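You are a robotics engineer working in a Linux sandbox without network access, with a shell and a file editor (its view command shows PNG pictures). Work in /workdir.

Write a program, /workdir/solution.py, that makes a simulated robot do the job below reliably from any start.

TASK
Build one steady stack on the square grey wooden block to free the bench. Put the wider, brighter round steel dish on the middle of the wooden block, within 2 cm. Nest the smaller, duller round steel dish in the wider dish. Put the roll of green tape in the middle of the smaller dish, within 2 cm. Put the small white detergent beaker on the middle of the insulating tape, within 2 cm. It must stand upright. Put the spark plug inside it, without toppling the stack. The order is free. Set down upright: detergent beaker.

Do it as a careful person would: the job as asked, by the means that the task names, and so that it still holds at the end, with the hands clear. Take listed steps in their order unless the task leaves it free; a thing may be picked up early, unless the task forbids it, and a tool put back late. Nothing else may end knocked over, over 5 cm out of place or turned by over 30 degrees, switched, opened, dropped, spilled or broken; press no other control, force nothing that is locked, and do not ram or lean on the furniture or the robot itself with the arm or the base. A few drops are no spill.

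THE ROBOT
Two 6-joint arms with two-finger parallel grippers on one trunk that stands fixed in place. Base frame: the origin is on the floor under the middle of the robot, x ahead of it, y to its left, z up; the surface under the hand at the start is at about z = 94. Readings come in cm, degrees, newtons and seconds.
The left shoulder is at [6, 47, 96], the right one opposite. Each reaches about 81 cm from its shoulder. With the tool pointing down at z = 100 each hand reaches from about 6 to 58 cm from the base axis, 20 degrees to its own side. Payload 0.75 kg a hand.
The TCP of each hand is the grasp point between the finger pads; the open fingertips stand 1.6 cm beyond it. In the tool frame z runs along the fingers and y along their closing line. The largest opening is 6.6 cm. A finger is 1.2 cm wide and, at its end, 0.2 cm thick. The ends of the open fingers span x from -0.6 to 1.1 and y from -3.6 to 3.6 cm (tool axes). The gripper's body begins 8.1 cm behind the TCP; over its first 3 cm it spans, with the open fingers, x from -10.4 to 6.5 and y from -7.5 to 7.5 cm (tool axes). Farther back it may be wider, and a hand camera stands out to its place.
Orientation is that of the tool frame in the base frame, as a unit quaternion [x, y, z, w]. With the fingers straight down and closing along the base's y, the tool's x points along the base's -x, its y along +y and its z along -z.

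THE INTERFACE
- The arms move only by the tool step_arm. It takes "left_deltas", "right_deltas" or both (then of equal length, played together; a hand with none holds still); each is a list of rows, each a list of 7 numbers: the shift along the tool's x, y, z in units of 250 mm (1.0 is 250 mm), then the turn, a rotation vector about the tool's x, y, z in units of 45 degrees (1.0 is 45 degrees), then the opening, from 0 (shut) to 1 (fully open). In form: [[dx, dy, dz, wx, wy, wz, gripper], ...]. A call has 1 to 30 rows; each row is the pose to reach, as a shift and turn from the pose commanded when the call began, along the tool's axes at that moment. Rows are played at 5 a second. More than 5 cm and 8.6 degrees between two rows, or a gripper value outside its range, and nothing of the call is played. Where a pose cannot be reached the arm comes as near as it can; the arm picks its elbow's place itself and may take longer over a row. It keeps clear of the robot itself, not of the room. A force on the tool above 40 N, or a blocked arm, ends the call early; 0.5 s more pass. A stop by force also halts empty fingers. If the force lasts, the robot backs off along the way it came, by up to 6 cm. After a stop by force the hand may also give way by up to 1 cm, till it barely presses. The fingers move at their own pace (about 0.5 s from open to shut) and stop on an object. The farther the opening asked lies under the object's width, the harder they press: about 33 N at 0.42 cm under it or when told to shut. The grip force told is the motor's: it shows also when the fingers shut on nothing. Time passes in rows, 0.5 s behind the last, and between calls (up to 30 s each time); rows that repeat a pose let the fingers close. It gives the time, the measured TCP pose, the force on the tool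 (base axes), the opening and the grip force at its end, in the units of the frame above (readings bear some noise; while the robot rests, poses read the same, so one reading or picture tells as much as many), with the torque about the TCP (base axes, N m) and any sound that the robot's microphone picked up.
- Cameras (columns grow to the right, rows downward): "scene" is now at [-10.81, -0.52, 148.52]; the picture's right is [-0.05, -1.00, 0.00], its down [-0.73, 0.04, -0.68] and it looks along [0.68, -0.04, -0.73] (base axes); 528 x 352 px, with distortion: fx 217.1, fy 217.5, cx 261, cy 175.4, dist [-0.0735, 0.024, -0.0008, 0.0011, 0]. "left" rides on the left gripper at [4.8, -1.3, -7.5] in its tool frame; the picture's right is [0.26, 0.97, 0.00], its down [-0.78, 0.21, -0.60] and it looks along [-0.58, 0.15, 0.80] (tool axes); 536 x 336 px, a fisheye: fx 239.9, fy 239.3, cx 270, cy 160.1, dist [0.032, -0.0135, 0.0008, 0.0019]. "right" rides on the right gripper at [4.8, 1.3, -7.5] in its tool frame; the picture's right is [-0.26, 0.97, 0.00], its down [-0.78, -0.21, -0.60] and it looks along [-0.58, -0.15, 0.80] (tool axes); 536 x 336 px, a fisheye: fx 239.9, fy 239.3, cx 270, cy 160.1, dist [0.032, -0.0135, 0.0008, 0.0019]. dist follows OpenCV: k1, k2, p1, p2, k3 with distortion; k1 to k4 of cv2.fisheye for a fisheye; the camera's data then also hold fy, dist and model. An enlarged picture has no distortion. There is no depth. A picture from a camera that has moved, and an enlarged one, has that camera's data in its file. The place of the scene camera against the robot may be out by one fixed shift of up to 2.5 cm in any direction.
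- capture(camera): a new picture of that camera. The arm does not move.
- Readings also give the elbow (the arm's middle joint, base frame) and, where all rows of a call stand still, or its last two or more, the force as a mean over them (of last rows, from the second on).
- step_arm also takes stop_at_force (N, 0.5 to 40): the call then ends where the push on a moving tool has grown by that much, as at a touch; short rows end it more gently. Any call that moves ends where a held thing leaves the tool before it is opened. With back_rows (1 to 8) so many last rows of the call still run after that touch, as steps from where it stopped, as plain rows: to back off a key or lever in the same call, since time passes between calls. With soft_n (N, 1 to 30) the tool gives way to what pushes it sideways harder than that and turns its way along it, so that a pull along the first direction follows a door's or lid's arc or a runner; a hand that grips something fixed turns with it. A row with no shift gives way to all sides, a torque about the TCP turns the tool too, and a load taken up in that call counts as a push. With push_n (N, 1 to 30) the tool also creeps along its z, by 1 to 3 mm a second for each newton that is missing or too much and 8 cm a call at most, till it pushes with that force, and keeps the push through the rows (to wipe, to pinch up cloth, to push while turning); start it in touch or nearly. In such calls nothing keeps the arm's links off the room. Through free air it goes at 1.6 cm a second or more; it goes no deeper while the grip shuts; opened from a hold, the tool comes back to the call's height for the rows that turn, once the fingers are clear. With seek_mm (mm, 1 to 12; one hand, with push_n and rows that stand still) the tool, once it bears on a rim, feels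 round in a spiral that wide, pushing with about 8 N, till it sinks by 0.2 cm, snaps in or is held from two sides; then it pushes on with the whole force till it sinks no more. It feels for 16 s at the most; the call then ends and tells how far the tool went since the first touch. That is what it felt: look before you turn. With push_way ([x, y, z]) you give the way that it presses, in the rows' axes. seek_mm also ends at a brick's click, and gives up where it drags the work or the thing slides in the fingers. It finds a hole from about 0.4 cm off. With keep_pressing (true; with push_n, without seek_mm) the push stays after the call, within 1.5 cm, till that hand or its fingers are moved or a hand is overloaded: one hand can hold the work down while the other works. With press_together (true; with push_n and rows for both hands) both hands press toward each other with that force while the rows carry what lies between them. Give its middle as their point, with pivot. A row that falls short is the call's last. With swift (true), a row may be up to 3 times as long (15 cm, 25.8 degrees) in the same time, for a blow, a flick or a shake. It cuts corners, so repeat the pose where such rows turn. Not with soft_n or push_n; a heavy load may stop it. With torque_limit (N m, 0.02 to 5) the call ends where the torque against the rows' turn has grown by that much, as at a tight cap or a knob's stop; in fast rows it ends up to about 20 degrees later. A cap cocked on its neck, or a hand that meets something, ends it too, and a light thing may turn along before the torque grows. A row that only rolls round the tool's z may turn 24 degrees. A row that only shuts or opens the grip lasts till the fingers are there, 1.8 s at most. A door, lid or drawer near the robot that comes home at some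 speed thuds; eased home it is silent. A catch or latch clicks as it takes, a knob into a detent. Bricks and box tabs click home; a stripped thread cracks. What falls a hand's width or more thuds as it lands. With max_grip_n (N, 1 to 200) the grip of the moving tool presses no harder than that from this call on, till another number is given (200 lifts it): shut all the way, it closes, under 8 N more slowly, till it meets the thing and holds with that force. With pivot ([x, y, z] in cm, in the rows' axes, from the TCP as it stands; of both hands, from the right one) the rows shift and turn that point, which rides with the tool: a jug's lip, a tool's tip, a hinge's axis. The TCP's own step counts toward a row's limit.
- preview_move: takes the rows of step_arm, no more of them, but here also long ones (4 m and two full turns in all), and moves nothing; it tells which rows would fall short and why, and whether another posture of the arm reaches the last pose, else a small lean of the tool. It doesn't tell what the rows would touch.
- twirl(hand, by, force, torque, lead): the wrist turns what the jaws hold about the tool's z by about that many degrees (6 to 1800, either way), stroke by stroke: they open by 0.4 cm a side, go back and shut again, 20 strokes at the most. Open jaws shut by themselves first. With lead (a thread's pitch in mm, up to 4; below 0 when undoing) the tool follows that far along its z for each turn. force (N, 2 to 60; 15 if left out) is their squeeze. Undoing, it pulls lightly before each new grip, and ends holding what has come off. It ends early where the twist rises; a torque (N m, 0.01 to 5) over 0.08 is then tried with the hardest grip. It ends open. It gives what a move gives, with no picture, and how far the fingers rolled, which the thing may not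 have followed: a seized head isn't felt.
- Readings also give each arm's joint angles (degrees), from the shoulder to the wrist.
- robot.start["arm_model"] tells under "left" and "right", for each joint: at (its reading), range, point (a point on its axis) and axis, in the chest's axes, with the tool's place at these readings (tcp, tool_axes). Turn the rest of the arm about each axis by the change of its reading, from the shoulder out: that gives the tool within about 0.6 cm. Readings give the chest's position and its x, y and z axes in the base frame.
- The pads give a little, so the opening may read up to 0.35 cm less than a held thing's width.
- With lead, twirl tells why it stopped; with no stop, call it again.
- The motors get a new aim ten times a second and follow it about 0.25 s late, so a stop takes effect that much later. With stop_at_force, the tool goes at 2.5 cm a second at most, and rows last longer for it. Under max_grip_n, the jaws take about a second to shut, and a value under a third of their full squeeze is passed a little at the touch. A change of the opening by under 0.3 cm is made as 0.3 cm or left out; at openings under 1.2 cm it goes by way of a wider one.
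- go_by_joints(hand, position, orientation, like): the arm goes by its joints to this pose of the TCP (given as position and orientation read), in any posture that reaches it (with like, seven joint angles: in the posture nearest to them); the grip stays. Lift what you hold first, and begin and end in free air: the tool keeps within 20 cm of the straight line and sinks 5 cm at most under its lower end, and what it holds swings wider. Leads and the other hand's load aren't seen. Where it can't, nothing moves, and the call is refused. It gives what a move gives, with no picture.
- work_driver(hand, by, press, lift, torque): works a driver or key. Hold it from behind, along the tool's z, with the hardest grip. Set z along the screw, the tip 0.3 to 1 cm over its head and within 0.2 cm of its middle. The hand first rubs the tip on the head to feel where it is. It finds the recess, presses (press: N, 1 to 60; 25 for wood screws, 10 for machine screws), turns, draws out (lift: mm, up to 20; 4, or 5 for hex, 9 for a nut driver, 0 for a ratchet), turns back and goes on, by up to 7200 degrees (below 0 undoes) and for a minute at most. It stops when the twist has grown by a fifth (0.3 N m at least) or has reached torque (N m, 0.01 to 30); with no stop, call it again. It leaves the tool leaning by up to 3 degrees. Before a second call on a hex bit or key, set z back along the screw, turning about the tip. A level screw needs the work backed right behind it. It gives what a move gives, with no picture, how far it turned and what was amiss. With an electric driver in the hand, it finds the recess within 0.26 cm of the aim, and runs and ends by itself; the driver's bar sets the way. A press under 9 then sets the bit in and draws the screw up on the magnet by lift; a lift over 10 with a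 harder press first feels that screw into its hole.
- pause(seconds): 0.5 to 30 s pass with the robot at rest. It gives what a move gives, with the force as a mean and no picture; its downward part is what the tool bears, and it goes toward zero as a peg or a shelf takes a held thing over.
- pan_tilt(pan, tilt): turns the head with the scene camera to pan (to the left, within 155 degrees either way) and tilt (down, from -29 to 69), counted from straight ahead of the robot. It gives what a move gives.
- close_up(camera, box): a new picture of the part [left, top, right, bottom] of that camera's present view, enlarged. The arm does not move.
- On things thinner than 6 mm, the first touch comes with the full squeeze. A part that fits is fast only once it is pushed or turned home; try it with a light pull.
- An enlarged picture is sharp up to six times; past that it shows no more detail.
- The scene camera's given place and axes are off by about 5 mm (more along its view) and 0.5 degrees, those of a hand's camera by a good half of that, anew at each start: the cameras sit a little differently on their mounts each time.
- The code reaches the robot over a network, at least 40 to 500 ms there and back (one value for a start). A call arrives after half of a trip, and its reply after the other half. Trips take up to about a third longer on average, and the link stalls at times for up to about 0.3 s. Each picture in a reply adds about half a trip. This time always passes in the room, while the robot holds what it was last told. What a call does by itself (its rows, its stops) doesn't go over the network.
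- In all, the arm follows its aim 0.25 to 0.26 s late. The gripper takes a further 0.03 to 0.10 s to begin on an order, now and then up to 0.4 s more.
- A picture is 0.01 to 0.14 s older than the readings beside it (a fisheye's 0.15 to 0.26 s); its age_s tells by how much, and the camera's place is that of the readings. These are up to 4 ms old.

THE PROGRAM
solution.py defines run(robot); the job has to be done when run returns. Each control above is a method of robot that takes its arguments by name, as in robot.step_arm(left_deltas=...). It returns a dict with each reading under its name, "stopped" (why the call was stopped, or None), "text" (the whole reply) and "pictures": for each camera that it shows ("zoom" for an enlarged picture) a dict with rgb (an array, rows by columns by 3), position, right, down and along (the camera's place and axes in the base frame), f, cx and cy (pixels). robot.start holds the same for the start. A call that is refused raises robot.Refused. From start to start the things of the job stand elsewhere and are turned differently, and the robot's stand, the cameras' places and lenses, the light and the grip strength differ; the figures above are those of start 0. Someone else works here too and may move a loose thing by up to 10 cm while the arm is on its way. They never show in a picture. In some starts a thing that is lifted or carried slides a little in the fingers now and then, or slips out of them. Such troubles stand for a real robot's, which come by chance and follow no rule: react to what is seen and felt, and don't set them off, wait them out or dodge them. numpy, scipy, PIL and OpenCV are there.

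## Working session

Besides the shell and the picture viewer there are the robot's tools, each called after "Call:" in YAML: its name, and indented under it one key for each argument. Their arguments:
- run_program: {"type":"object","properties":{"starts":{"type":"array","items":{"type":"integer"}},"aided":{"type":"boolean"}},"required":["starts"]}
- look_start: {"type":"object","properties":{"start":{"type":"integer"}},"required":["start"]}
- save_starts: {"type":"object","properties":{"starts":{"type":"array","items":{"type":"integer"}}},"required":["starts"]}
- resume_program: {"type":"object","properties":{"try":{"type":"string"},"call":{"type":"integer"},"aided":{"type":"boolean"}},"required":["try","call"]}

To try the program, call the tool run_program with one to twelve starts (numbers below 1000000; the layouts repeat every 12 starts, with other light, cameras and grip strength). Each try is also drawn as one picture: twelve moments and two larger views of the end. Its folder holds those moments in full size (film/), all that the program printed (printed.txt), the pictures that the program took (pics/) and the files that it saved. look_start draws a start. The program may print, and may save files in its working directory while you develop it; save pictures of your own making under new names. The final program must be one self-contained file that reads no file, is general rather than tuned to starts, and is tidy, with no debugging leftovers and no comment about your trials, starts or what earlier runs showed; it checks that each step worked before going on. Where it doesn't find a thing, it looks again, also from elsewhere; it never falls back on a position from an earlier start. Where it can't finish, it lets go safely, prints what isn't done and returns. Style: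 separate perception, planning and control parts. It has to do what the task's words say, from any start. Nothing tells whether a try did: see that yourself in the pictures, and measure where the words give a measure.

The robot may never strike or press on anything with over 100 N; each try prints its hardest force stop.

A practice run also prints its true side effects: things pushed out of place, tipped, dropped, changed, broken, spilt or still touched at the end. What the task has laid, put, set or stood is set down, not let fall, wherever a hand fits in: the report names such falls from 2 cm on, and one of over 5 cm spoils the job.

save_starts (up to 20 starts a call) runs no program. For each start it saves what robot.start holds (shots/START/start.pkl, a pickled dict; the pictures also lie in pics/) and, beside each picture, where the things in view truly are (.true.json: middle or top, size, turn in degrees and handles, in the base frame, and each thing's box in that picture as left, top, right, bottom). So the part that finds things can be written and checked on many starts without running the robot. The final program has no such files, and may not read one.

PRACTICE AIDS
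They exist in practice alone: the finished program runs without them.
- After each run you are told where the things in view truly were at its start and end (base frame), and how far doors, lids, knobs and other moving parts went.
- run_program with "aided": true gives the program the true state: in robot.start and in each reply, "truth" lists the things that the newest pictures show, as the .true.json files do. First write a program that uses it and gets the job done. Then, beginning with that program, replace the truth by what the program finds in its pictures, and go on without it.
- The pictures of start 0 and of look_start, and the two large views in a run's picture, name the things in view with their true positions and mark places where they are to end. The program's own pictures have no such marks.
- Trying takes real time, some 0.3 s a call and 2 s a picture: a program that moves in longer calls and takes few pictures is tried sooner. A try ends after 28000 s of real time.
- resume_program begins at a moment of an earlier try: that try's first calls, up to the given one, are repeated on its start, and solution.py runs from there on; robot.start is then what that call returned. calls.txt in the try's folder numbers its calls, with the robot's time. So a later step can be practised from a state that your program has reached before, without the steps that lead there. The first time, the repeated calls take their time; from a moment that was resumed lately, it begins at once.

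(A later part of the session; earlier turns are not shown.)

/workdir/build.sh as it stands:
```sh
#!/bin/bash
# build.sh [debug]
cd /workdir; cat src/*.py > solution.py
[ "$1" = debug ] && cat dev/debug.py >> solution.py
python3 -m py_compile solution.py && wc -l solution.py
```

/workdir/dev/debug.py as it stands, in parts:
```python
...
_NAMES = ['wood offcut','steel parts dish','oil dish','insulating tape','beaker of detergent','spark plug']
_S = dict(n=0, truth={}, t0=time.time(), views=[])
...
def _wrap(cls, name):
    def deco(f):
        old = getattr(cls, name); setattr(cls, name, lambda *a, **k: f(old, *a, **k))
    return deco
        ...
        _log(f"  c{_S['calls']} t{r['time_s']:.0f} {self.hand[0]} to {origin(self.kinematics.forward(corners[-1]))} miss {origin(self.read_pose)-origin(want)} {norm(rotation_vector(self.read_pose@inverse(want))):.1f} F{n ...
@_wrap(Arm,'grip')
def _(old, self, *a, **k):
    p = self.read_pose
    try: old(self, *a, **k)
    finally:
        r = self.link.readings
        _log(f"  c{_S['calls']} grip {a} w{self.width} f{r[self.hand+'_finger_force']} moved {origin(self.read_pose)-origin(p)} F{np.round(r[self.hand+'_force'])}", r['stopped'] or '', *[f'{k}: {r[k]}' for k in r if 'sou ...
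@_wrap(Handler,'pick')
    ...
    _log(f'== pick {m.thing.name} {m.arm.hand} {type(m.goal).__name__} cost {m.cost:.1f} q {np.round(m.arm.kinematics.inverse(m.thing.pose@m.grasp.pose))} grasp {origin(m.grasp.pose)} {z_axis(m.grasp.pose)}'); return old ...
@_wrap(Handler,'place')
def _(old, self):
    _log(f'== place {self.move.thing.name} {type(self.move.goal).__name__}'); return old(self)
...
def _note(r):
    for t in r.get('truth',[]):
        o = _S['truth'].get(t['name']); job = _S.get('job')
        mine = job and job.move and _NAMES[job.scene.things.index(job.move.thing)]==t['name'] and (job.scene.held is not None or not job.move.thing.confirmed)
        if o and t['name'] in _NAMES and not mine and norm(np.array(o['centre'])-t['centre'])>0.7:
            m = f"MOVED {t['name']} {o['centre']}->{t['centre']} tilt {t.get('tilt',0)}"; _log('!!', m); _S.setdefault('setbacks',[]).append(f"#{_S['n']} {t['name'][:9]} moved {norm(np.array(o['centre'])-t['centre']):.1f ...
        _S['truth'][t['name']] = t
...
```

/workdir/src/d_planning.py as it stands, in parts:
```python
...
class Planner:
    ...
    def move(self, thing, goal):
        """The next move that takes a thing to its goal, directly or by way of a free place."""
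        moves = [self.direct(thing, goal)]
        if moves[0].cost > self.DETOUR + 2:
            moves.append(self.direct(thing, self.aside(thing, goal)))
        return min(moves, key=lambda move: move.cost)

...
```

```bash
cd /workdir && for s in 4 5 8 9; do echo "--- $s"; grep -E '^(==|!!)' runs/011_start$s/log.txt | cut -c1-170 | grep -v place; done
```

```text
--- 4
== pick wide dish left OnTop cost 0.1 q [-64.  48.  42.   6.  74.  80.] grasp [-5.76  4.18  3.58] [ 0.21 -0.18 -0.96]
!! MOVED steel parts dish [36.0, 11.9, 102.5]->[36.2, 12.0, 101.1] tilt 0
== pick small dish left OnTop cost 1.7 q [-14.  -4. 113.  -5.  65. -41.] grasp [0.5  6.26 3.58] [ 0.   -0.19 -0.98]
!! MOVED oil dish [36.7, 33.1, 95.7]->[36.4, 26.5, 95.7] tilt 0
!! setback the small dish has moved
== pick small dish left OnTop cost 1.7 q [-28.  32.  68.  -2.  90.  61.] grasp [3.56 5.17 3.58] [-0.1  -0.17 -0.98]
!! MOVED oil dish [36.1, 12.1, 103.8]->[36.0, 12.0, 102.1] tilt 0
== pick tape left OnTop cost 0.5 q [-31.  44.  50.   3.  87. -24.] grasp [1.27 2.04 2.15] [ 0. -0. -1.]
!! MOVED insulating tape [36.1, 11.9, 103.2]->[36.0, 11.8, 101.7] tilt 0
== pick beaker left OnTop cost 0.5 q [-30.  54.  33. -35.  83.  78.] grasp [0.07 0.18 6.61] [-0.22 -0.6  -0.77]
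!! MOVED beaker of detergent [35.9, 12.0, 107.8]->[36.1, 11.8, 106.5] tilt 0
== pick spark plug left Inside cost 3.9 q [-11.  30.  75. -17.  72. -93.] grasp [-0.67  0.    2.68] [ 0.94 -0.   -0.34]
!! MOVED spark plug [36.1, 11.8, 109.9]->[36.4, 11.9, 106.6] tilt 63
!! lost spark plug
--- 5
!! lost beaker
== pick wide dish left OnTop cost 0.0 q [-54.  40.  56.  -5.  69. -80.] grasp [-3.12  6.4   3.58] [ 0.14 -0.24 -0.96]
!! MOVED steel parts dish [34.5, 13.1, 102.6]->[34.5, 12.8, 101.1] tilt 0
== pick small dish left OnTop cost 1.7 q [ -9.   4. 104. -10.  65. -42.] grasp [0.5  6.26 3.58] [ 0.   -0.19 -0.98]
!! MOVED oil dish [34.3, 12.8, 103.3]->[34.4, 12.7, 102.1] tilt 0
== pick tape left OnTop cost 0.5 q [-29.  41.  55.  -1.  84. -50.] grasp [0.5  2.35 2.15] [ 0.  0. -1.]
!! MOVED insulating tape [34.3, 12.7, 103.4]->[34.4, 12.6, 101.7] tilt 0
== pick beaker left OnTop cost 0.1 q [-32.  45.  45. -23.  70.  46.] grasp [-0.01  0.01  6.63] [ 0.38 -0.32 -0.87]
!! MOVED beaker of detergent [34.2, 12.7, 108.1]->[34.3, 12.7, 106.5] tilt 0
== pick spark plug left Inside cost 3.3 q [-14.  19.  94.   7.  41. 161.] grasp [-0.56  0.    2.76] [ 0.88 -0.   -0.47]
!! MOVED spark plug [34.3, 12.7, 109.3]->[34.4, 12.6, 106.6] tilt 62
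!! lost spark plug
--- 8
== pick wide dish left OnTop cost 0.1 q [-49.  47.  44.  -8.  73. -72.] grasp [-3.12  6.4   3.58] [ 0.14 -0.24 -0.96]
!! MOVED steel parts dish [35.0, 17.4, 102.9]->[35.0, 17.5, 101.1] tilt 0
== pick small dish left OnTop cost 1.7 q [  3. -10. 117. -12.  65. -37.] grasp [0.5  6.26 3.58] [ 0.   -0.19 -0.98]
!! MOVED oil dish [34.8, 17.4, 103.7]->[34.7, 17.4, 102.1] tilt 0
== pick tape left OnTop cost 0.5 q [-25.  42.  53.  -3.  84. -15.] grasp [1.61 1.79 2.15] [ 0. -0. -1.]
!! MOVED insulating tape [34.8, 17.3, 103.2]->[34.8, 17.4, 101.7] tilt 0
== pick beaker left OnTop cost 0.0 q [-33.  39.  55. -11.  57.  15.] grasp [-0.01  0.01  6.63] [ 0.25 -0.43 -0.87]
!! MOVED beaker of detergent [34.7, 17.4, 107.9]->[34.8, 17.4, 106.5] tilt 0
== pick spark plug left Inside cost 2.7 q [-26.  45.  53.  17. 101.  44.] grasp [-0.56  0.    2.76] [ 0.88 -0.   -0.47]
!! MOVED spark plug [35.0, 17.5, 109.1]->[35.2, 17.5, 106.7] tilt 64
!! lost spark plug
--- 9
== pick wide dish left OnTop cost 0.0 q [-62.  41.  54.  -5.  69. -79.] grasp [-3.12  6.4   3.58] [ 0.14 -0.24 -0.96]
!! MOVED steel parts dish [31.6, -10.4, 96.1]->[34.2, -16.3, 96.1] tilt 0
!! setback the wide dish has moved
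== pick wide dish left OnTop cost 0.4 q [ -65.   52.   37.  -12.   67. -118.] grasp [-6.81 -1.82  3.32] [ 0.36 -0.23 -0.9 ]
!! MOVED steel parts dish [34.2, -16.3, 96.1]->[35.4, -18.9, 96.1] tilt 0
!! setback the pose is out of reach
== pick wide dish right OnTop cost 0.3 q [  61.   41.   58.  -23.   93. -104.] grasp [-4.99  4.98  3.32] [ 0.43  0.02 -0.9 ]
!! MOVED steel parts dish [31.1, 14.1, 102.6]->[31.1, 14.2, 101.1] tilt 0
== pick small dish left OnTop cost 1.7 q [  2.   5. 103. -12.  74.  16.] grasp [5.12 3.64 3.58] [-0.15 -0.12 -0.98]
!! MOVED oil dish [31.2, 14.4, 103.8]->[31.0, 14.2, 102.1] tilt 0
== pick tape left OnTop cost 0.5 q [-32.  44.  50.  -1.  85.  45.] grasp [ 2.23 -0.9   2.15] [-0. -0. -1.]
!! MOVED insulating tape [31.0, 14.2, 103.3]->[31.1, 14.2, 101.7] tilt 0
== pick beaker left OnTop cost 0.0 q [-32.  39.  55. -30.  78.  76.] grasp [0.01 0.01 6.63] [-0.25 -0.43 -0.87]
!! MOVED beaker of detergent [31.3, 14.3, 107.9]->[31.3, 14.4, 106.5] tilt 0
== pick spark plug left Inside cost 4.2 q [-29.  11. 101.   6.  46. 132.] grasp [-0.66 -0.12  2.68] [ 0.93  0.16 -0.34]
!! MOVED spark plug [31.4, 14.3, 109.9]->[31.8, 14.6, 106.6] tilt 65
!! lost spark plug
```

View /workdir/runs/011_start9/film.png

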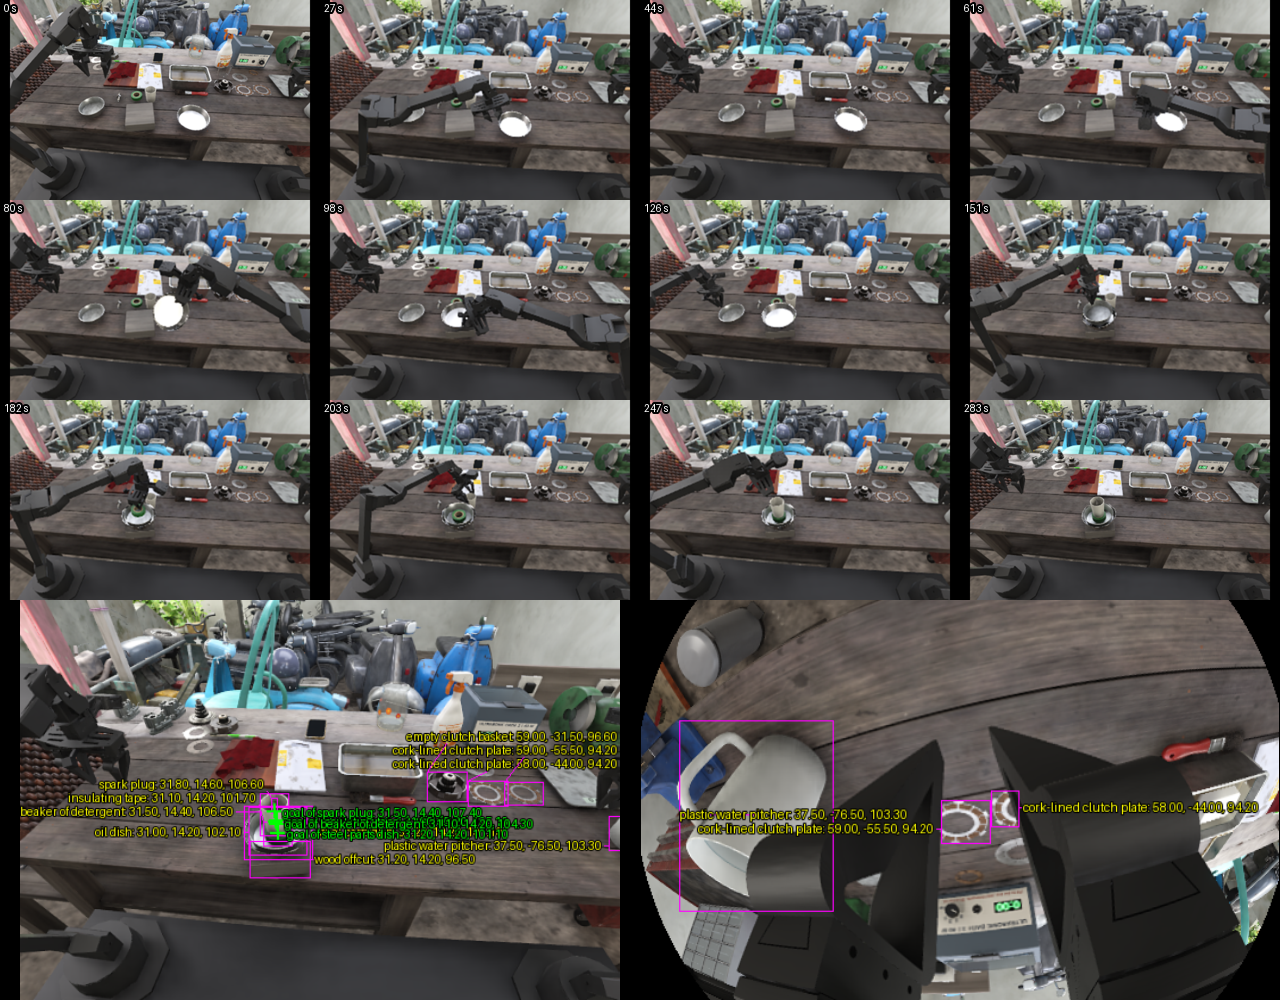

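```bash
cd /workdir && python - <<'E'
import re
p='dev/debug.py'; s=open(p).read()
s=s.replace("""        mine = job and job.move and _NAMES[job.scene.things.index(job.move.thing)]==t['name'] and (job.scene.held is not None or not job.move.thing.confirmed)""",
"""        mine = job and _S.get('mine')==t['name']
        if mine and job.scene.held is None and job.move is None: _S['mine']=None""")
s=s.replace("""@_wrap(Handler,'place')
def _(old, self):""","""@_wrap(Arm,'grip')
def _(old, self, opening, *a, **k):
    job=_S['job']
    if opening==0 and job.move: _S['mine']=_NAMES[job.scene.things.index(job.move.thing)]
    return old(self, opening, *a, **k)
@_wrap(Handler,'place')
def _(old, self):""")
open(p,'w').write(s)
E
./build.sh debug; sed -n '/== pick spark/,$p' runs/011_start9/log.txt | cut -c1-190
```

```text
2017 solution.py
== pick spark plug left Inside cost 4.2 q [-29.  11. 101.   6.  46. 132.] grasp [-0.66 -0.12  2.68] [ 0.93  0.16 -0.34]
  c113 t231 l to [ 39.96  27.26 101.38] miss [0.01 0.02 0.04] 0.1 F[ 0. -2.  7.] w3.24 trail [-0.1 -0.4 -0.1  0.  -0.  -0.1] 
#36 look c114 2.0s jump [0.36 0.1  0.06 0.39 0.6  0.52]
     + spark  0.65@1.00 err[ 0.13 -1.67 -0.04] tilt90/0
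  c115 t234 l to [40.98 26.91 98.6 ] miss [0.05 0.06 0.06] 0.2 F[ 2. -0.  7.] w3.24 trail [ 0.1 -0.4 -0.3 -0.2  0.2  0.3] 
#37 look c116 1.7s jump [ 0.03  0.01  0.01 -0.02  0.21 -0.1 ]
     + spark  0.69@1.00 err[ 0.11 -1.68 -0.04] tilt90/0
  c117 t237 l to [42.05 26.58 95.82] miss [-0.02  0.02 -0.06] 0.2 F[-0. -1.  5.] w3.24 trail [-0.1 -0.3 -0.2 -0.2  0.2  0.2] 
  c118 grip (0.0, 40.0) w0.96 f21.7 moved [ 0.08 -0.06 -0.01] F[ 4. -4.  8.] 
  c119 t241 l to [42.1  26.54 99.76] miss [-0.03 -0.04  0.15] 0.6 F[ -0.  -1. -10.] w0.96 trail [-0.1  1.5  0.8  0.2 -0.3 -0.3] 
#38 look c120 2.0s jump [-0.03 -0.01  0.   -0.01  0.03  0.02]
     H spark  0.70@0.78 err[ 0.09 -1.71 -0.01] tilt90/1 grasp [-0.54 -0.19  2.66] [ 0.93  0.18 -0.33]
== place spark plug Inside
  c122 t251 l to [ 32.21  12.59 119.07] miss [-0.26  0.    0.05] 0.4 F[-3. 10. -7.] w0.96 trail [-0.3 -0.5  1.   0.3 -0.1 -0.6] 
#39 look c123 2.4s jump [ 0.21 -0.24 -0.04 -0.34  0.69  0.02]
     + wide d 0.95@0.19 err[ 0.25 -1.61  0.  ] tilt0/0
     + small  0.74@0.34 err[ 0.21 -1.63  0.05] tilt0/0
     + tape 0.87@0.16 err[ 0.24 -1.58  0.05] tilt0/0
     + beaker 0.95@0.91 err[ 0.26 -1.61 -0.05] tilt0/0
     H spark  0.78@0.77 err[ 0.22 -1.53  0.11] tilt26/65 grasp [-0.58 -0.16  2.69] [ 0.92  0.18 -0.34]
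  c124 t254 l to [ 32.28  12.75 114.32] miss [-0.24 -0.06 -0.1 ] 0.3 F[  5. -16.   7.] w0.96 trail [-0.5  1.4  0.2 -0.   0.1 -0.4] 
  c125 t256 l to [ 32.28  12.75 114.32] miss [-0.25 -0.11 -0.01] 0.4 F[-5. 10. -7.] w0.96 trail [-0.5 -0.   1.1  0.4 -0.  -0.5] 
  c126 t258 l to [ 32.28  12.75 114.32] miss [-0.21 -0.09 -0.19] 0.3 F[-5. 12. -8.] w0.96 trail [-0.4 -0.4  1.1  0.1 -0.3 -0.7] 
#40 look c127 2.5s jump [-0.08 -0.07  0.07  0.18 -0.18 -0.  ]
     + wide d 0.92@0.21 err[ 0.19 -1.61  0.  ] tilt0/0
     + small  0.80@0.47 err[ 0.2  -1.58  0.05] tilt0/0
     + tape 0.75@0.37 err[ 0.3  -1.58  0.05] tilt0/0
     + beaker 0.93@0.85 err[ 0.31 -1.62 -0.05] tilt0/0
     H spark  0.75@0.63 err[ 0.27 -1.66  0.15] tilt26/64 grasp [-0.59 -0.16  2.65] [ 0.92  0.18 -0.34]
  c128 t261 l to [ 32.3   12.73 112.59] miss [-0.18 -0.12 -0.05] 0.6 F[  4. -16.   7.] w0.96 trail [-0.3  1.6 -0.1 -0.3  0.2  0.1] 
  c129 t262 l to [ 32.3   12.73 112.59] miss [-0.17 -0.08 -0.08] 0.3 F[  3. -15.   4.] w0.96 trail [-0.4  1.5  0.  -0.1  0.3 -0.1] 
  c130 t264 l to [ 32.3   12.73 112.59] miss [-0.08 -0.07  0.03] 0.3 F[ 1. -3. -6.] w0.96 trail [-0.4  1.5  0.7  0.3  0.3 -0.3] 
#41 look c131 2.5s jump [-0.01 -0.02 -0.01  0.04 -0.02  0.  ]
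     + wide d 0.93@0.21 err[ 0.17 -1.61  0.  ] tilt0/0
     + small  0.81@0.46 err[ 0.22 -1.56  0.05] tilt0/0
     + tape 0.78@0.37 err[ 0.3  -1.58  0.05] tilt0/0
     + beaker 0.91@0.86 err[ 0.31 -1.62 -0.05] tilt0/0
     H spark  0.85@0.41 err[ 0.2  -1.58  0.07] tilt26/65 grasp [-0.58 -0.17  2.64] [ 0.92  0.18 -0.34]
  c132 t267 l to [ 32.31  12.73 110.93] miss [-0.14 -0.06 -0.06] 0.4 F[  5. -15.   6.] w0.96 trail [-0.4  1.4  0.2  0.3  0.2 -0.3] 
  c133 grip (1.8,) w1.77 f0.1 moved [ 0.01  0.01 -0.03] F[  6. -16.   6.] 
  c134 t271 l to [ 27.97  12.67 115.12] miss [-0.22  0.01  0.03] 0.4 F[ 2.  0. -8.] w1.77 trail [-0.2  1.4  1.   0.  -0.2 -0.8] 
!! MOVED spark plug [31.4, 14.3, 109.9]->[31.8, 14.6, 106.6] tilt 65
#42 look c135 2.6s jump [-0.   -0.03  0.03  0.15  0.13 -0.16]
     + wide d 0.94@0.55 err[ 0.15 -1.6   0.  ] tilt0/0
     + small  0.63@0.73 err[ 0.16 -1.52  0.05] tilt0/0
     + tape 0.86@0.47 err[ 0.23 -1.57  0.05] tilt0/0
     + beaker 0.84@0.97 err[ 0.25 -1.65 -0.05] tilt0/0
     - spark  0.19@0.35 err[-0.11 -1.82  1.69] tilt26/65
!! lost spark plug
  c136 t277 l to [ 35.33   8.07 117.18] miss [-0.16 -0.17 -0.06] 0.3 F[-14.  17. -18.] w6.6 trail [-0.4 -0.4  1.   0.6 -0.4 -0.2] 
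#43 look c137 2.2s jump [ 0.09  0.22 -0.09 -0.74 -0.1  -0.08]
     + wide d 0.94@0.38 err[ 0.09 -1.57  0.  ] tilt0/0
     + small  0.70@0.59 err[ 0.24 -1.58  0.05] tilt0/0
     + beaker 0.97@1.00 err[ 0.24 -1.64 -0.05] tilt0/0
   ? inside True (np.float64(0.4673049349315899), 1.0)  err[ 0.39 -1.62 -0.17] tilt32/65
  c138 t283 l to [ 30.28  45.65 116.15] miss [-0.27  0.01  0.23] 1.0 F[11. -1.  9.] w6.6 trail [ 0.1  0.5  0.3 -0.5 -0.7 -0.1] 
```

Call:
run_program:
  starts: [22,23,24,25,26,27,30,31]
  aided: true

```text
start 22: the program ran to its end; ended at 286 s after 136 calls; force stops 0; side effects: none; picture: runs/012_start22/film.png
truly, at the start (base frame, cm): steel parts dish middle [43.5, -13.1, 96.1], turned -37.0 degrees; wood offcut middle [35.8, 29.0, 96.5], turned 35.0 degrees; oil dish middle [36.6, 47.7, 95.7], turned 20.0 degrees; insulating tape middle [52.5, 24.5, 94.9], turned -167.0 degrees; beaker of detergent middle [42.3, 3.7, 97.8], turned -140.0 degrees; spark plug middle [54.8, 32.3, 95.2], turned 33.0 degrees; plastic water pitcher middle [42.5, -71.5, 103.3], turned 0.0 degrees; cork-lined clutch plate middle [63.0, -39.0, 94.2], turned -60.0 degrees; cork-lined clutch plate middle [64.0, -50.5, 94.2], turned -78.0 degrees; empty clutch basket middle [64.0, -26.5, 96.6], turned -90.0 degrees
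truly, at the end (base frame, cm): steel parts dish middle [35.9, 28.8, 101.1], turned -22.0 degrees; wood offcut middle [35.8, 29.0, 96.5], turned 35.0 degrees; oil dish middle [35.8, 28.7, 102.1], turned -25.0 degrees; insulating tape middle [35.8, 28.3, 101.7], turned 175.0 degrees; beaker of detergent middle [36.0, 28.5, 106.5], turned -140.0 degrees; spark plug middle [36.5, 28.5, 106.7], turned -1.0 degrees; plastic water pitcher middle [42.5, -71.5, 103.3], turned 0.0 degrees; cork-lined clutch plate middle [63.0, -39.0, 94.2], turned -60.0 degrees; cork-lined clutch plate middle [64.0, -50.5, 94.2], turned -78.0 degrees
The stack is complete.
real 665 s, 42 looks

start 23: the program ran to its end; ended at 250 s after 118 calls; force stops 0; side effects: none; picture: runs/012_start23/film.png
truly, at the start (base frame, cm): steel parts dish middle [35.5, -1.3, 96.1], turned 95.0 degrees; wood offcut middle [39.3, 19.1, 96.5], turned -174.0 degrees; oil dish middle [45.2, 46.2, 95.7], turned -3.0 degrees; insulating tape middle [52.5, 14.8, 94.9], turned 9.0 degrees; beaker of detergent middle [48.2, 5.6, 97.8], turned 81.0 degrees; spark plug middle [43.5, 34.1, 95.2], turned -177.0 degrees; plastic water pitcher middle [42.5, -71.5, 103.3], turned 0.0 degrees; cork-lined clutch plate middle [63.0, -39.0, 94.2], turned -60.0 degrees; cork-lined clutch plate middle [64.0, -50.5, 94.2], turned -78.0 degrees; empty clutch basket middle [64.0, -26.5, 96.6], turned -90.0 degrees
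truly, at the end (base frame, cm): steel parts dish middle [39.4, 19.2, 101.1], turned 101.0 degrees; wood offcut middle [39.3, 19.1, 96.5], turned -174.0 degrees; oil dish middle [39.4, 19.2, 102.1], turned -44.0 degrees; insulating tape middle [39.5, 19.2, 101.7], turned 18.0 degrees; beaker of detergent middle [39.3, 19.2, 106.5], turned 78.0 degrees; spark plug middle [40.0, 19.2, 106.7], turned 3.0 degrees; plastic water pitcher middle [42.5, -71.5, 103.3], turned 0.0 degrees; cork-lined clutch plate middle [63.0, -39.0, 94.2], turned -60.0 degrees; cork-lined clutch plate middle [64.0, -50.5, 94.2], turned -78.0 degrees; empty clutch basket middle [64.0, -26.5, 96.6], turned -90.0 degrees
The stack is complete.
real 594 s, 38 looks

start 24: the program ran to its end; ended at 290 s after 146 calls; force stops 0; side effects: none; picture: runs/012_start24/film.png
truly, at the start (base frame, cm): steel parts dish middle [31.8, -31.6, 96.1], turned -92.0 degrees; wood offcut middle [30.5, -10.7, 96.5], turned -29.0 degrees; oil dish middle [32.4, 22.2, 95.7], turned 130.0 degrees; insulating tape middle [48.5, -2.8, 94.9], turned -160.0 degrees; beaker of detergent middle [46.7, -12.6, 97.8], turned 141.0 degrees; spark plug middle [39.3, 8.2, 95.2], turned 154.0 degrees; oiling brush middle [51.9, -31.5, 94.7], turned 90.0 degrees
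truly, at the end (base frame, cm): steel parts dish middle [30.2, -10.3, 101.1], turned 7.0 degrees; wood offcut middle [30.5, -10.7, 96.5], turned -29.0 degrees; oil dish middle [30.4, -10.3, 102.1], turned 144.0 degrees; insulating tape middle [30.4, -10.3, 101.7], turned -155.0 degrees; beaker of detergent middle [30.0, -10.1, 106.5], turned 155.0 degrees; spark plug middle [30.6, -10.6, 106.7], turned -53.0 degrees; oiling brush middle [51.9, -31.5, 94.7], turned 90.0 degrees; empty clutch basket middle [59.0, -51.5, 96.6], turned -90.0 degrees; cork-lined clutch plate middle [58.0, -64.0, 94.2], turned -60.0 degrees; steel wash tray middle [62.5, -30.5, 97.7], turned -90.0 degrees
The stack is complete.
real 692 s, 46 looks; #35 spark plu moved 3.9; #36 spark plu moved 2.9; #37 the spark plug has moved

start 25: the program ran to its end; ended at 218 s after 118 calls; force stops 0; side effects: none; picture: runs/012_start25/film.png
truly, at the start (base frame, cm): steel parts dish middle [40.1, -12.3, 96.1], turned -167.0 degrees; wood offcut middle [37.8, 21.5, 96.5], turned -174.0 degrees; oil dish middle [42.6, 38.5, 95.7], turned 113.0 degrees; insulating tape middle [50.1, 17.0, 94.9], turned -9.0 degrees; beaker of detergent middle [47.4, 6.7, 97.8], turned 86.0 degrees; spark plug middle [54.0, 34.2, 95.2], turned -90.0 degrees; plastic water pitcher middle [42.5, -71.5, 103.3], turned 0.0 degrees; cork-lined clutch plate middle [63.0, -39.0, 94.2], turned -60.0 degrees; cork-lined clutch plate middle [64.0, -50.5, 94.2], turned -78.0 degrees; empty clutch basket middle [64.0, -26.5, 96.6], turned -90.0 degrees
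truly, at the end (base frame, cm): steel parts dish middle [37.5, 21.7, 101.1], turned -151.0 degrees; wood offcut middle [37.8, 21.5, 96.5], turned -174.0 degrees; oil dish middle [37.6, 21.7, 102.1], turned 78.0 degrees; insulating tape middle [37.5, 21.7, 101.7], turned -4.0 degrees; beaker of detergent middle [37.4, 21.7, 106.5], turned 81.0 degrees; spark plug middle [38.0, 21.6, 106.7], turned -5.0 degrees; plastic water pitcher middle [42.5, -71.5, 103.3], turned 0.0 degrees; cork-lined clutch plate middle [63.0, -39.0, 94.2], turned -60.0 degrees; cork-lined clutch plate middle [64.0, -50.5, 94.2], turned -78.0 degrees
The stack is complete.
real 526 s, 39 looks

start 26: the program ran to its end; ended at 284 s after 141 calls; force stops 0; side effects: none; picture: runs/012_start26/film.png
truly, at the start (base frame, cm): steel parts dish middle [35.8, -49.8, 96.1], turned 42.0 degrees; wood offcut middle [31.6, -19.0, 96.5], turned 37.0 degrees; oil dish middle [39.5, 4.2, 95.7], turned 150.0 degrees; insulating tape middle [45.3, -22.5, 94.9], turned 96.0 degrees; beaker of detergent middle [45.9, -30.8, 97.8], turned -94.0 degrees; spark plug middle [46.5, -10.9, 95.2], turned 104.0 degrees; oiling brush middle [51.9, -51.5, 94.7], turned 90.0 degrees; steel wash tray middle [62.5, -50.5, 97.7], turned -90.0 degrees
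truly, at the end (base frame, cm): steel parts dish middle [31.3, -19.2, 101.1], turned 54.0 degrees; wood offcut middle [31.6, -19.0, 96.5], turned 37.0 degrees; oil dish middle [31.4, -19.0, 102.1], turned 141.0 degrees; insulating tape middle [31.5, -19.1, 101.7], turned 117.0 degrees; beaker of detergent middle [31.2, -18.9, 106.5], turned 121.0 degrees; spark plug middle [31.7, -18.9, 106.7], turned 1.0 degrees; oiling brush middle [51.9, -51.5, 94.7], turned 90.0 degrees; steel wash tray middle [62.5, -50.5, 97.7], turned -90.0 degrees; empty clutch basket middle [59.0, -71.5, 96.6], turned -90.0 degrees
The stack is complete.
real 707 s, 46 looks; #2 steel par moved 8.6; #3 the wide dish has moved

start 27: the program ran to its end; ended at 271 s after 144 calls; force stops 0; side effects: none; picture: runs/012_start27/film.png
truly, at the start (base frame, cm): steel parts dish middle [42.9, -12.0, 96.1], turned -17.0 degrees; wood offcut middle [40.3, 12.6, 96.5], turned -10.0 degrees; oil dish middle [48.4, 38.9, 95.7], turned -157.0 degrees; insulating tape middle [54.1, 24.5, 94.9], turned -108.0 degrees; beaker of detergent middle [54.5, 13.7, 97.8], turned 98.0 degrees; spark plug middle [59.0, 34.2, 95.2], turned -90.0 degrees; plastic water pitcher middle [47.5, -71.5, 103.3], turned 0.0 degrees; cork-lined clutch plate middle [68.0, -39.0, 94.2], turned -60.0 degrees; cork-lined clutch plate middle [69.0, -50.5, 94.2], turned -78.0 degrees
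truly, at the end (base frame, cm): steel parts dish middle [40.1, 12.8, 101.1], turned -56.0 degrees; wood offcut middle [40.3, 12.6, 96.5], turned -10.0 degrees; oil dish middle [40.1, 13.0, 102.1], turned 176.0 degrees; insulating tape middle [40.1, 12.9, 101.7], turned -126.0 degrees; beaker of detergent middle [40.0, 12.6, 106.5], turned -170.0 degrees; spark plug middle [40.4, 12.6, 106.6], turned -3.0 degrees; plastic water pitcher middle [47.5, -71.5, 103.3], turned 0.0 degrees
The stack is complete.
real 641 s, 45 looks; #3 steel par moved 0.8; #4 steel par moved 4.5; #5 the wide dish is not seen in its place; #5 steel par moved 1.0; #6 lost wide dish; #36 the spark plug has moved

start 30: the program ran to its end; ended at 196 s after 119 calls; force stops 0; side effects: none; picture: runs/012_start30/film.png
truly, at the start (base frame, cm): steel parts dish middle [37.6, -6.8, 96.1], turned -171.0 degrees; wood offcut middle [34.7, 23.9, 96.5], turned -175.0 degrees; oil dish middle [38.6, 50.9, 95.7], turned -119.0 degrees; insulating tape middle [44.0, 36.8, 94.9], turned 119.0 degrees; beaker of detergent middle [49.5, 18.6, 97.8], turned 151.0 degrees; spark plug middle [54.9, 47.8, 95.2], turned 54.0 degrees; plastic water pitcher middle [42.5, -66.5, 103.3], turned 0.0 degrees; cork-lined clutch plate middle [64.0, -45.5, 94.2], turned -78.0 degrees; cork-lined clutch plate middle [63.0, -34.0, 94.2], turned -60.0 degrees; vice jaw middle [30.0, -88.0, 101.0], slid to 0.0 (shut 0.0, open 8.0); vice screw bar middle [22.5, -88.0, 98.6], turned to 0.0 degrees (shut 0.0, open 200.0)
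truly, at the end (base frame, cm): steel parts dish middle [34.9, 24.3, 101.1], turned -158.0 degrees; wood offcut middle [34.7, 23.9, 96.5], turned -175.0 degrees; oil dish middle [34.7, 24.2, 102.1], turned -168.0 degrees; insulating tape middle [34.8, 24.2, 101.7], turned 86.0 degrees; beaker of detergent middle [35.0, 24.4, 106.5], turned 134.0 degrees; spark plug middle [35.7, 24.3, 106.7], turned -7.0 degrees; plastic water pitcher middle [42.5, -66.5, 103.3], turned 0.0 degrees; cork-lined clutch plate middle [64.0, -45.5, 94.2], turned -78.0 degrees; cork-lined clutch plate middle [63.0, -34.0, 94.2], turned -60.0 degrees; vice jaw middle [30.0, -88.0, 101.0], slid to 0.0 (shut 0.0, open 8.0); vice screw bar middle [22.5, -88.0, 98.6], turned to 0.0 degrees (shut 0.0, open 200.0)
truly, parts that move: vice jaw slides from 0 (shut) to 80 (open) mm: 0 at the start, 0 to 0 on the way, 0 at the end; vice screw bar turns from 0 (shut) to 200 (open) degrees: 0 at the start, 0 to 0 on the way, 0 at the end
The stack is complete.
real 501 s, 38 looks

start 31: the program ran to its end; ended at 292 s after 134 calls; force stops 0; side effects: none; picture: runs/012_start31/film.png
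truly, at the start (base frame, cm): steel parts dish middle [60.8, 39.2, 96.1], turned 129.0 degrees; wood offcut middle [28.3, 56.4, 96.5], turned -50.0 degrees; oil dish middle [16.1, 80.4, 95.7], turned -141.0 degrees; insulating tape middle [41.7, 65.8, 94.9], turned 61.0 degrees; beaker of detergent middle [49.5, 60.8, 97.8], turned -45.0 degrees; spark plug middle [35.0, 74.4, 95.2], turned -54.0 degrees
truly, at the end (base frame, cm): steel parts dish middle [28.2, 56.3, 101.1], turned 101.0 degrees; wood offcut middle [28.3, 56.4, 96.5], turned -50.0 degrees; oil dish middle [28.0, 56.5, 102.1], turned 100.0 degrees; insulating tape middle [28.0, 56.5, 101.7], turned 13.0 degrees; beaker of detergent middle [27.8, 56.5, 106.5], turned -29.0 degrees; spark plug middle [28.1, 56.5, 106.6], turned -4.0 degrees; oiling brush middle [66.0, 49.8, 94.7], turned 135.0 degrees
The stack is complete.
real 700 s, 44 looks; #2 lost spark plug; #15 lost small dish
```

```bash
cd /workdir && cp -r src dev/src_run012 && echo 24; sed -n '/^#35 /,/^#39 /p' runs/012_start24/log.txt | cut -c1-150 | grep -v '^  c'; echo 27; sed -n '/^#3 /,/^#8 /p;/^#35 /,/^#38 /p' runs/012_start27/log.txt | cut -c1-150 | grep -v '^  c'
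```

```text
24
#35 look c110 2.2s jump [ 0.01  0.07 -0.09 -0.51 -1.21  0.15]
     + wooden 0.91@0.48 err[ 2.17 -1.72 -0.  ] tilt0/0
     + wide d 0.97@0.15 err[ 2.23 -1.57  0.  ] tilt0/0
     + small  0.98@0.18 err[ 2.15 -1.65  0.05] tilt0/0
     + tape 0.82@0.20 err[ 2.32 -1.66  0.05] tilt0/0
     - beaker 0.95@0.12 err[ 2.28 -1.6  -0.05] tilt0/0
     + spark  0.68@1.00 err[ 2.16 -1.63 -0.04] tilt90/0
== pick spark plug left Inside cost 3.2 q [-54.  26.  81.  10.  53. 145.] grasp [-0.67  0.    2.68] [ 0.94 -0.   -0.34]
!! MOVED spark plug [39.3, 8.2, 95.2]->[36.9, 5.1, 95.1] tilt 28
#36 look c113 2.9s jump [-0.1  -0.11  0.03 -0.35 -0.34 -0.21]
     + wooden 0.82@0.31 err[ 2.16 -1.72 -0.  ] tilt0/0
     + spark  0.66@1.00 err[4.58 1.48 0.06] tilt90/28
!! MOVED spark plug [36.9, 5.1, 95.1]->[35.1, 2.8, 95.0] tilt 30
#37 look c115 2.1s jump [ 0.01  0.02 -0.02  0.15 -0.05  0.06]
     + wooden 0.95@0.16 err[ 2.16 -1.73 -0.  ] tilt0/0
     - spark  0.05@1.00 err[6.38 3.78 0.16] tilt90/30
   ? spark plug rests1 z94 score 0.62 at [37.36  1.36 95.16] err[ 2.26 -1.44  0.16] tilt90/30 2.4s
!! setback the spark plug has moved
#38 look c119 2.1s jump [ 0.03  0.02  0.07 -0.21  0.    0.04]
     + wooden 0.93@0.44 err[ 2.16 -1.63 -0.  ] tilt0/0
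     + wide d 0.88@0.31 err[ 2.21 -1.56  0.  ] tilt0/0
     + small  0.86@0.36 err[ 2.2  -1.7   0.05] tilt0/0
     + tape 0.91@0.43 err[ 2.28 -1.68  0.05] tilt0/0
     + beaker 0.81@0.25 err[ 2.3  -1.73 -0.05] tilt0/0
     + spark  0.62@1.00 err[ 2.17 -1.55  0.16] tilt90/30
== pick spark plug left Inside cost 5.7 q [-60.  28.  79.   5.  50. 134.] grasp [-0.66 -0.12  2.68] [ 0.93  0.16 -0.34]
#39 look c122 1.8s jump [ 0.01  0.02  0.07 -0.28 -0.36 -0.13]
27
#3 look c13 2.0s jump [-0.61  0.48  0.7   1.78 -0.01  0.35]
     + wooden 0.72@0.55 err[0.12 2.6  0.  ] tilt0/0
     + wide d 0.80@0.81 err[-0.02  2.4   0.  ] tilt0/0
     + beaker 0.71@0.39 err[ 0.24  2.72 -0.05] tilt0/0
== pick wide dish left OnTop cost 0.8 q [-58.  56.  30. -12.  71.  65.] grasp [-6.8   2.13  3.65] [ 0.13 -0.41 -0.9 ]
!! MOVED steel parts dish [42.9, -12.0, 96.1]->[42.9, -11.2, 96.1] tilt 0
#4 look c17 1.7s jump [-0.51 -0.22  0.08 -1.05 -0.05 -0.24]
     + wide d 0.90@0.88 err[0.05 1.65 0.  ] tilt0/0
!! MOVED steel parts dish [42.9, -11.2, 96.1]->[42.3, -6.8, 96.9] tilt 12
#5 look c21 1.9s jump [ 0.01  0.01 -0.01  0.07  0.01  0.05]
     - wide d 0.14@0.56 err[ 0.65 -2.75 -0.8 ] tilt0/12
   ? wide dish rests1 z94 score 0.39 at [45.9  -6.54 94.  ] err[ 3.6   0.26 -0.8 ] tilt0/12 0.5s
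!! setback the wide dish is not seen in its place
!! MOVED steel parts dish [42.3, -6.8, 96.9]->[42.9, -7.0, 96.1] tilt 0
#6 look c26 1.5s jump [-0.06 -0.21 -0.    0.1   0.16 -0.1 ]
     + wooden 0.75@0.37 err[0.13 2.69 0.  ] tilt0/0
     - wide d 0.06@0.82 err[ 0.05 -2.55  0.  ] tilt0/0
!! lost wide dish
   ? wide dish rests1 z94 score 0.74 at [42.7  -4.63 94.  ] err[-0.2   2.37 -0.  ] tilt0/0 0.5s
   ? wide dish rests1 z99 score 0.22 at [39.24  5.76 99.  ] err[-3.66 12.76  5.  ] tilt0/0 0.6s
== pick wide dish left OnTop cost 0.1 q [-60.  50.  39.   5.  77.  68.] grasp [-0.5   7.1   3.58] [ 0.   -0.28 -0.96]
#7 look c30 2.8s jump [-0.47 -0.04  0.03  1.56 -2.39 -0.03]
     + wooden 0.64@0.35 err[0.15 2.67 0.  ] tilt0/0
     + wide d 0.67@0.75 err[-0.22  2.46  0.  ] tilt0/0
#8 look c34 1.3s jump [ 0.06  0.1  -0.23 -0.34  1.47  0.03]
#35 look c116 2.5s jump [ 0.19  0.04 -0.09 -0.21  0.56  0.87]
     + wooden 0.65@0.43 err[ 0.03  2.58 -0.  ] tilt0/0
     + wide d 0.91@0.55 err[0.17 2.57 0.  ] tilt0/0
     + small  0.73@0.76 err[0.07 2.54 0.05] tilt0/0
     + tape 0.83@0.39 err[0.09 2.58 0.05] tilt0/0
     + beaker 0.81@1.00 err[ 0.16  2.62 -0.05] tilt0/0
     + spark  0.49@0.28 err[ 2.16  2.46 -0.04] tilt90/0
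== pick spark plug left Aside cost 6.0 q [-16.  51.  38.   2.  82.  69.] grasp [-0.89 -0.16  1.8 ] [ 0.98  0.17 -0.  ]
#36 look c118 2.7s jump [-0.06  0.06  0.2  -0.62  0.16 -0.67]
     - spark  0.14@1.00 err[ 2.16  2.46 -0.04] tilt90/0
   ? spark plug rests1 z94 score 0.62 at [59.16 36.82 95.16] err[ 0.16  2.62 -0.04] tilt90/0 3.3s
!! setback the spark plug has moved
#37 look c120 1.7s jump [-0.01  0.01 -0.05 -0.   -0.02  0.  ]
     + spark  0.53@1.00 err[ 0.17  2.6  -0.04] tilt90/0
== pick spark plug left Inside cost 4.1 q [-24.  53.  37.  22.  90.  62.] grasp [-0.66 -0.12  2.68] [ 0.93  0.16 -0.34]
#38 look c122 1.9s jump [ 0.02 -0.01 -0.04 -0.26 -0.02 -0.12]
```

```bash
cd /workdir && sed -n '1,/^#6 /p;/^#14 /,/^#18 /p' runs/012_start31/log.txt | cut -c1-150 | grep -v '^  c'; grep -h 'inside' runs/01[12]_*/log.txt | cut -c1-100
```

```text
   ? wooden block rests1 z94 score 0.89 at [29.24 57.3  94.  ] err[ 0.94  0.9  -0.  ] tilt0/0 4.2s
   ? wide dish rests1 z94 score 0.68 at [62.01 39.91 94.  ] err[ 1.21  0.71 -0.  ] tilt0/0 1.0s
   ? small dish rests1 z94 score 0.35 at [66.75 56.81 94.  ] err[ 50.65 -23.59   0.05] tilt0/0 0.6s
   ? tape rests1 z94 score 0.92 at [42.75 66.77 94.  ] err[1.05 0.97 0.05] tilt0/0 0.5s
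   ? beaker rests1 z94 score 0.86 at [50.72 61.95 94.  ] err[ 1.22  1.15 -0.05] tilt0/0 0.6s
   ? spark plug rests1 z94 score 0.31 at [36.64 78.03 95.16] err[ 1.64  3.63 -0.04] tilt90/0 9.2s
   ? small dish rests1 z94 score 0.34 at [66.45 56.84 94.  ] err[ 50.35 -23.56   0.05] tilt0/0 1.7s
#1 scan 
     wooden block [29.16 57.39 94.  ] 0.90 err[ 0.86  0.99 -0.  ] tilt0/0 
     wide dish [61.76 39.93 94.  ] 0.79 err[0.96 0.73 0.  ] tilt0/0 
     small dish None 0.00 
     tape [42.47 66.63 94.  ] 0.94 err[0.77 0.83 0.05] tilt0/0 
     beaker [50.35 61.73 94.  ] 0.84 err[ 0.85  0.93 -0.05] tilt0/0 
     spark plug [36.47 77.98 95.16] 0.48 err[ 1.47  3.58 -0.04] tilt90/0
  mount left [ 0.02 -0.07 -0.28]
#2 look c10 3.1s jump [1.04 0.65 0.04 5.56 4.21 0.58]
     + tape 0.97@1.00 err[0.79 0.89 0.05] tilt0/0
     + beaker 0.97@1.00 err[ 0.74  0.9  -0.05] tilt0/0
     - spark  0.09@0.85 err[ 1.47  3.58 -0.04] tilt90/0
!! lost spark plug
   ? small dish rests1 z94 score 0.35 at [ 44.88 104.12  94.  ] err[28.78 23.72  0.05] tilt0/0 0.6s
   ? spark plug rests1 z94 score 0.60 at [35.93 75.4  95.16] err[ 0.93  1.   -0.04] tilt90/0 4.9s
#3 look c12 2.0s jump [ 0.08  0.28  0.08  0.29 -1.14  0.12]
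     + tape 0.94@0.25 err[0.77 0.86 0.05] tilt0/0
     + spark  0.59@1.00 err[ 0.91  0.94 -0.04] tilt90/0
   ? small dish rests1 z94 score 0.38 at [ 44.76 106.85  94.  ] err[28.66 26.45  0.05] tilt0/0 0.7s
#4 look c14 1.8s jump [-0.32 -0.11 -0.14  0.58  1.21  1.  ]
     + wide d 0.84@0.85 err[0.75 1.12 0.  ] tilt0/0
     + tape 0.93@0.61 err[0.84 0.79 0.05] tilt0/0
     + beaker 0.88@1.00 err[ 0.85  0.89 -0.05] tilt0/0
   ? small dish rests1 z94 score 0.36 at [87.16 58.17 94.  ] err[ 71.06 -22.23   0.05] tilt0/0 0.7s
#5 look c16 2.0s jump [-0.02  0.42  0.21  0.54 -0.37 -0.25]
     + wooden 0.93@1.00 err[0.84 0.89 0.  ] tilt0/0
     + tape 0.94@1.00 err[0.84 0.8  0.05] tilt0/0
     + beaker 0.85@0.81 err[ 0.89  0.89 -0.05] tilt0/0
     + spark  0.60@0.17 err[ 0.86  0.79 -0.04] tilt90/0
   ? small dish rests1 z94 score 0.32 at [42.43 62.38 94.  ] err[ 26.33 -18.02   0.05] tilt0/0 0.7s
   ? small dish rests1 z99 score 0.17 at [30.46 57.47 99.  ] err[ 14.36 -22.93   5.05] tilt0/0 0.8s
   ? small dish rests3 z94 score 0.32 at [39.86 61.58 98.1 ] err[ 24.02 -17.91   3.87] tilt33/0 4.0s
   ? small dish rests3 z99 score 0.28 at [ 34.58  63.98 102.76] err[ 19.33 -15.56   8.33] tilt43/0 2.3s
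== pick wide dish left OnTop cost 0.0 q [  7.  40.  56. -23.  78. -16.] grasp [0.5  7.1  3.58] [ 0.   -0.28 -0.96]
#6 look c18 1.9s jump [-0.11 -0.16 -0.23 -0.25  0.67 -0.22]
#14 look c44 2.5s jump [-0.03 -0.15  0.01  0.45  0.    0.26]
     + wooden 0.87@0.42 err[0.86 0.85 0.  ] tilt0/0
     + wide d 0.76@0.47 err[0.85 0.84 0.  ] tilt0/0
     + tape 0.93@1.00 err[0.82 0.8  0.05] tilt0/0
     + beaker 0.94@0.75 err[ 0.78  0.91 -0.05] tilt0/0
     + spark  0.61@1.00 err[ 0.83  0.8  -0.04] tilt90/0
   ? small dish rests1 z94 score 0.31 at [44.64 82.32 94.  ] err[28.54  1.92  0.05] tilt0/0 0.7s
   ? small dish rests1 z99 score 0.16 at [36.78 53.64 99.  ] err[ 20.68 -26.76   5.05] tilt0/0 0.6s
   ? small dish rests1 z100 score 0.50 at [ 29.59  57.65 100.4 ] err[ 13.49 -22.75   6.45] tilt0/0 0.8s
   ? small dish rests3 z94 score 0.11 at [66.34 77.07 97.55] err[50.96 -2.7   3.32] tilt33/0 6.2s
   ? small dish rests3 z99 score 0.27 at [ 24.27  65.26 102.28] err[  8.82 -13.93   7.66] tilt52/0 1.7s
   ? small dish rests3 z100 score 0.78 at [ 30.23  57.44 102.97] err[ 14.27 -22.76   9.  ] tilt8/0 1.6s
#15 look c46 3.1s jump [-0.16  0.07 -0.19 -0.04 -0.47  0.02]
     + wide d 0.96@0.26 err[0.88 0.81 0.  ] tilt0/0
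     - small  0.19@1.00 err[ 14.27 -22.76   9.  ] tilt8/0
     + tape 0.93@1.00 err[0.8  0.79 0.05] tilt0/0
     + beaker 0.88@1.00 err[ 0.83  0.92 -0.05] tilt0/0
     + spark  0.57@0.76 err[ 0.84  0.81 -0.04] tilt90/0
!! lost small dish
   ? small dish rests1 z94 score 0.71 at [17.04 80.84 94.  ] err[0.94 0.44 0.05] tilt0/0 0.8s
   ? small dish rests1 z99 score 0.17 at [24.36 64.16 99.  ] err[  8.26 -16.24   5.05] tilt0/0 0.8s
   ? small dish rests1 z100 score 0.40 at [ 28.66  56.64 100.4 ] err[ 12.56 -23.76   6.45] tilt0/0 0.8s
== pick small dish left OnTop cost 1.7 q [ 91.   2. 107. -18.  65. -25.] grasp [0.5  6.26 3.58] [ 0.   -0.19 -0.98]
#16 look c48 1.9s jump [ 0.09 -0.06  0.19 -0.58 -0.93 -0.32]
     + small  0.84@0.73 err[0.88 0.51 0.05] tilt0/0
#17 look c52 1.7s jump [-0.01  0.    0.02 -0.09  0.09  0.01]
     + small  0.75@0.65 err[0.88 0.51 0.05] tilt0/0
#18 look c57 1.9s jump [-0.    0.   -0.01  0.04  0.02  0.01]
   ? inside True (np.float64(0.6382727484940667), 0.9629629629629629)  err[ 1.44  0.34 -0.18] tilt29
   ? inside True (np.float64(0.682589234102254), 1.0)  err[ 0.72  0.4  -0.19] tilt30/62
   ? inside True (np.float64(0.7559814884289348), 1.0)  err[-0.3  -2.9  -0.27] tilt29/64
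   ? inside True (np.float64(0.4673049349315899), 1.0)  err[ 0.39 -1.62 -0.17] tilt32/65
   ? inside True (np.float64(0.6901420655363992), 1.0)  err[ 1.16  1.5  -0.28] tilt26/67
   ? inside True (np.float64(0.6119576556719024), 1.0)  err[ 1.7  -0.38 -0.01] tilt13/71
   ? inside True (np.float64(0.3656508174796617), 1.0)  err[ 2.42 -2.32 -0.03] tilt166/71
   ? inside True (np.float64(0.7131755751532352), 1.0)  err[ 0.29  2.02 -0.27] tilt25/69
   ? inside True (np.float64(0.7290154670254417), 1.0)  err[-2.25 -0.06 -0.25] tilt26/67
   ? inside True (np.float64(0.682130597094337), 0.908256880733945)  err[ 0.17  2.53 -0.18] tilt29/6
   ? inside True (np.float64(0.7091105727876226), 1.0)  err[-0.97  2.04 -0.29] tilt24/70
   ? inside True (np.float64(0.7455055801502105), 1.0)  err[ 0.91  0.86 -0.18] tilt28/62
```

```bash
cd /workdir; sed -n '/^#4 /,/^#6 /p' runs/012_start27/log.txt | cut -c1-170 | grep '^  c'; cd dev && cat sheet.py | head -20; python sheet.py 012_start27 400 3 4-6
```

```text
  c18 t40 l to [ 36.6   -4.81 100.36] miss [ 0.08 -0.19  0.21] 0.4 F[-16.  25.  -7.] w2.14 trail [ 0.1 -0.2  0.2 -0.  -0.2  0.1] 
  c19 t41 l to [ 36.6   -4.81 100.36] miss [-0.14 -0.2   0.04] 0.1 F[ 16. -22.  10.] w2.14 trail [ 0.3  1.4 -0.6  0.4  0.1 -0.2] 
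  c20 t43 l to [ 36.6   -4.81 100.36] miss [-0.32 -0.05 -0.9 ] 1.0 F[-1.  3. -5.] w2.14 trail [ 0.3  1.4  0.8  0.4 -0.7 -0. ] 
  c22 t46 l to [ 36.09  -2.38 104.91] miss [-0.62 -0.58 -0.76] 0.9 F[ 15. -24.   6.] w2.16 trail [-0.2  2.1  0.2  0.2 -0.6  0.1] 
  c24 t52 l to [ 29.75  49.52 116.45] miss [-0.3   0.06  0.37] 1.5 F[10. -1.  9.] w2.16 trail [ 1.1  0.7  0.4 -1.1 -0.8  1.2] 
  c25 t56 r to [ 44.8   -7.78 110.67] miss [ 0.26  0.07 -0.13] 1.2 F[-14. -15. -10.] w6.59 trail [ 0.1  0.4  0.2 -0.8  0.3  0.1] 
import sys,cv2,numpy as np
run=sys.argv[1]; size=int(sys.argv[2]); cols=int(sys.argv[3]); ims=[]
for a in sys.argv[4:]:
    r=a.split('-'); 
    for n in range(int(r[0]),int(r[-1])+1):
        im=cv2.imread(f'/workdir/runs/{run}/v{n:03d}.jpg')
        if im is None: continue
        k=size/max(im.shape[:2]); im=cv2.resize(im,None,fx=k,fy=k,interpolation=cv2.INTER_AREA); ims.append(im)
h=max(i.shape[0] for i in ims)
W=np.zeros((h*((len(ims)+cols-1)//cols),size*cols,3),np.uint8)
for k,i in enumerate(ims): W[k//cols*h:k//cols*h+i.shape[0],k%cols*size:k%cols*size+i.shape[1]]=i[:,:size]
cv2.imwrite('/tmp/s.png',W)
```

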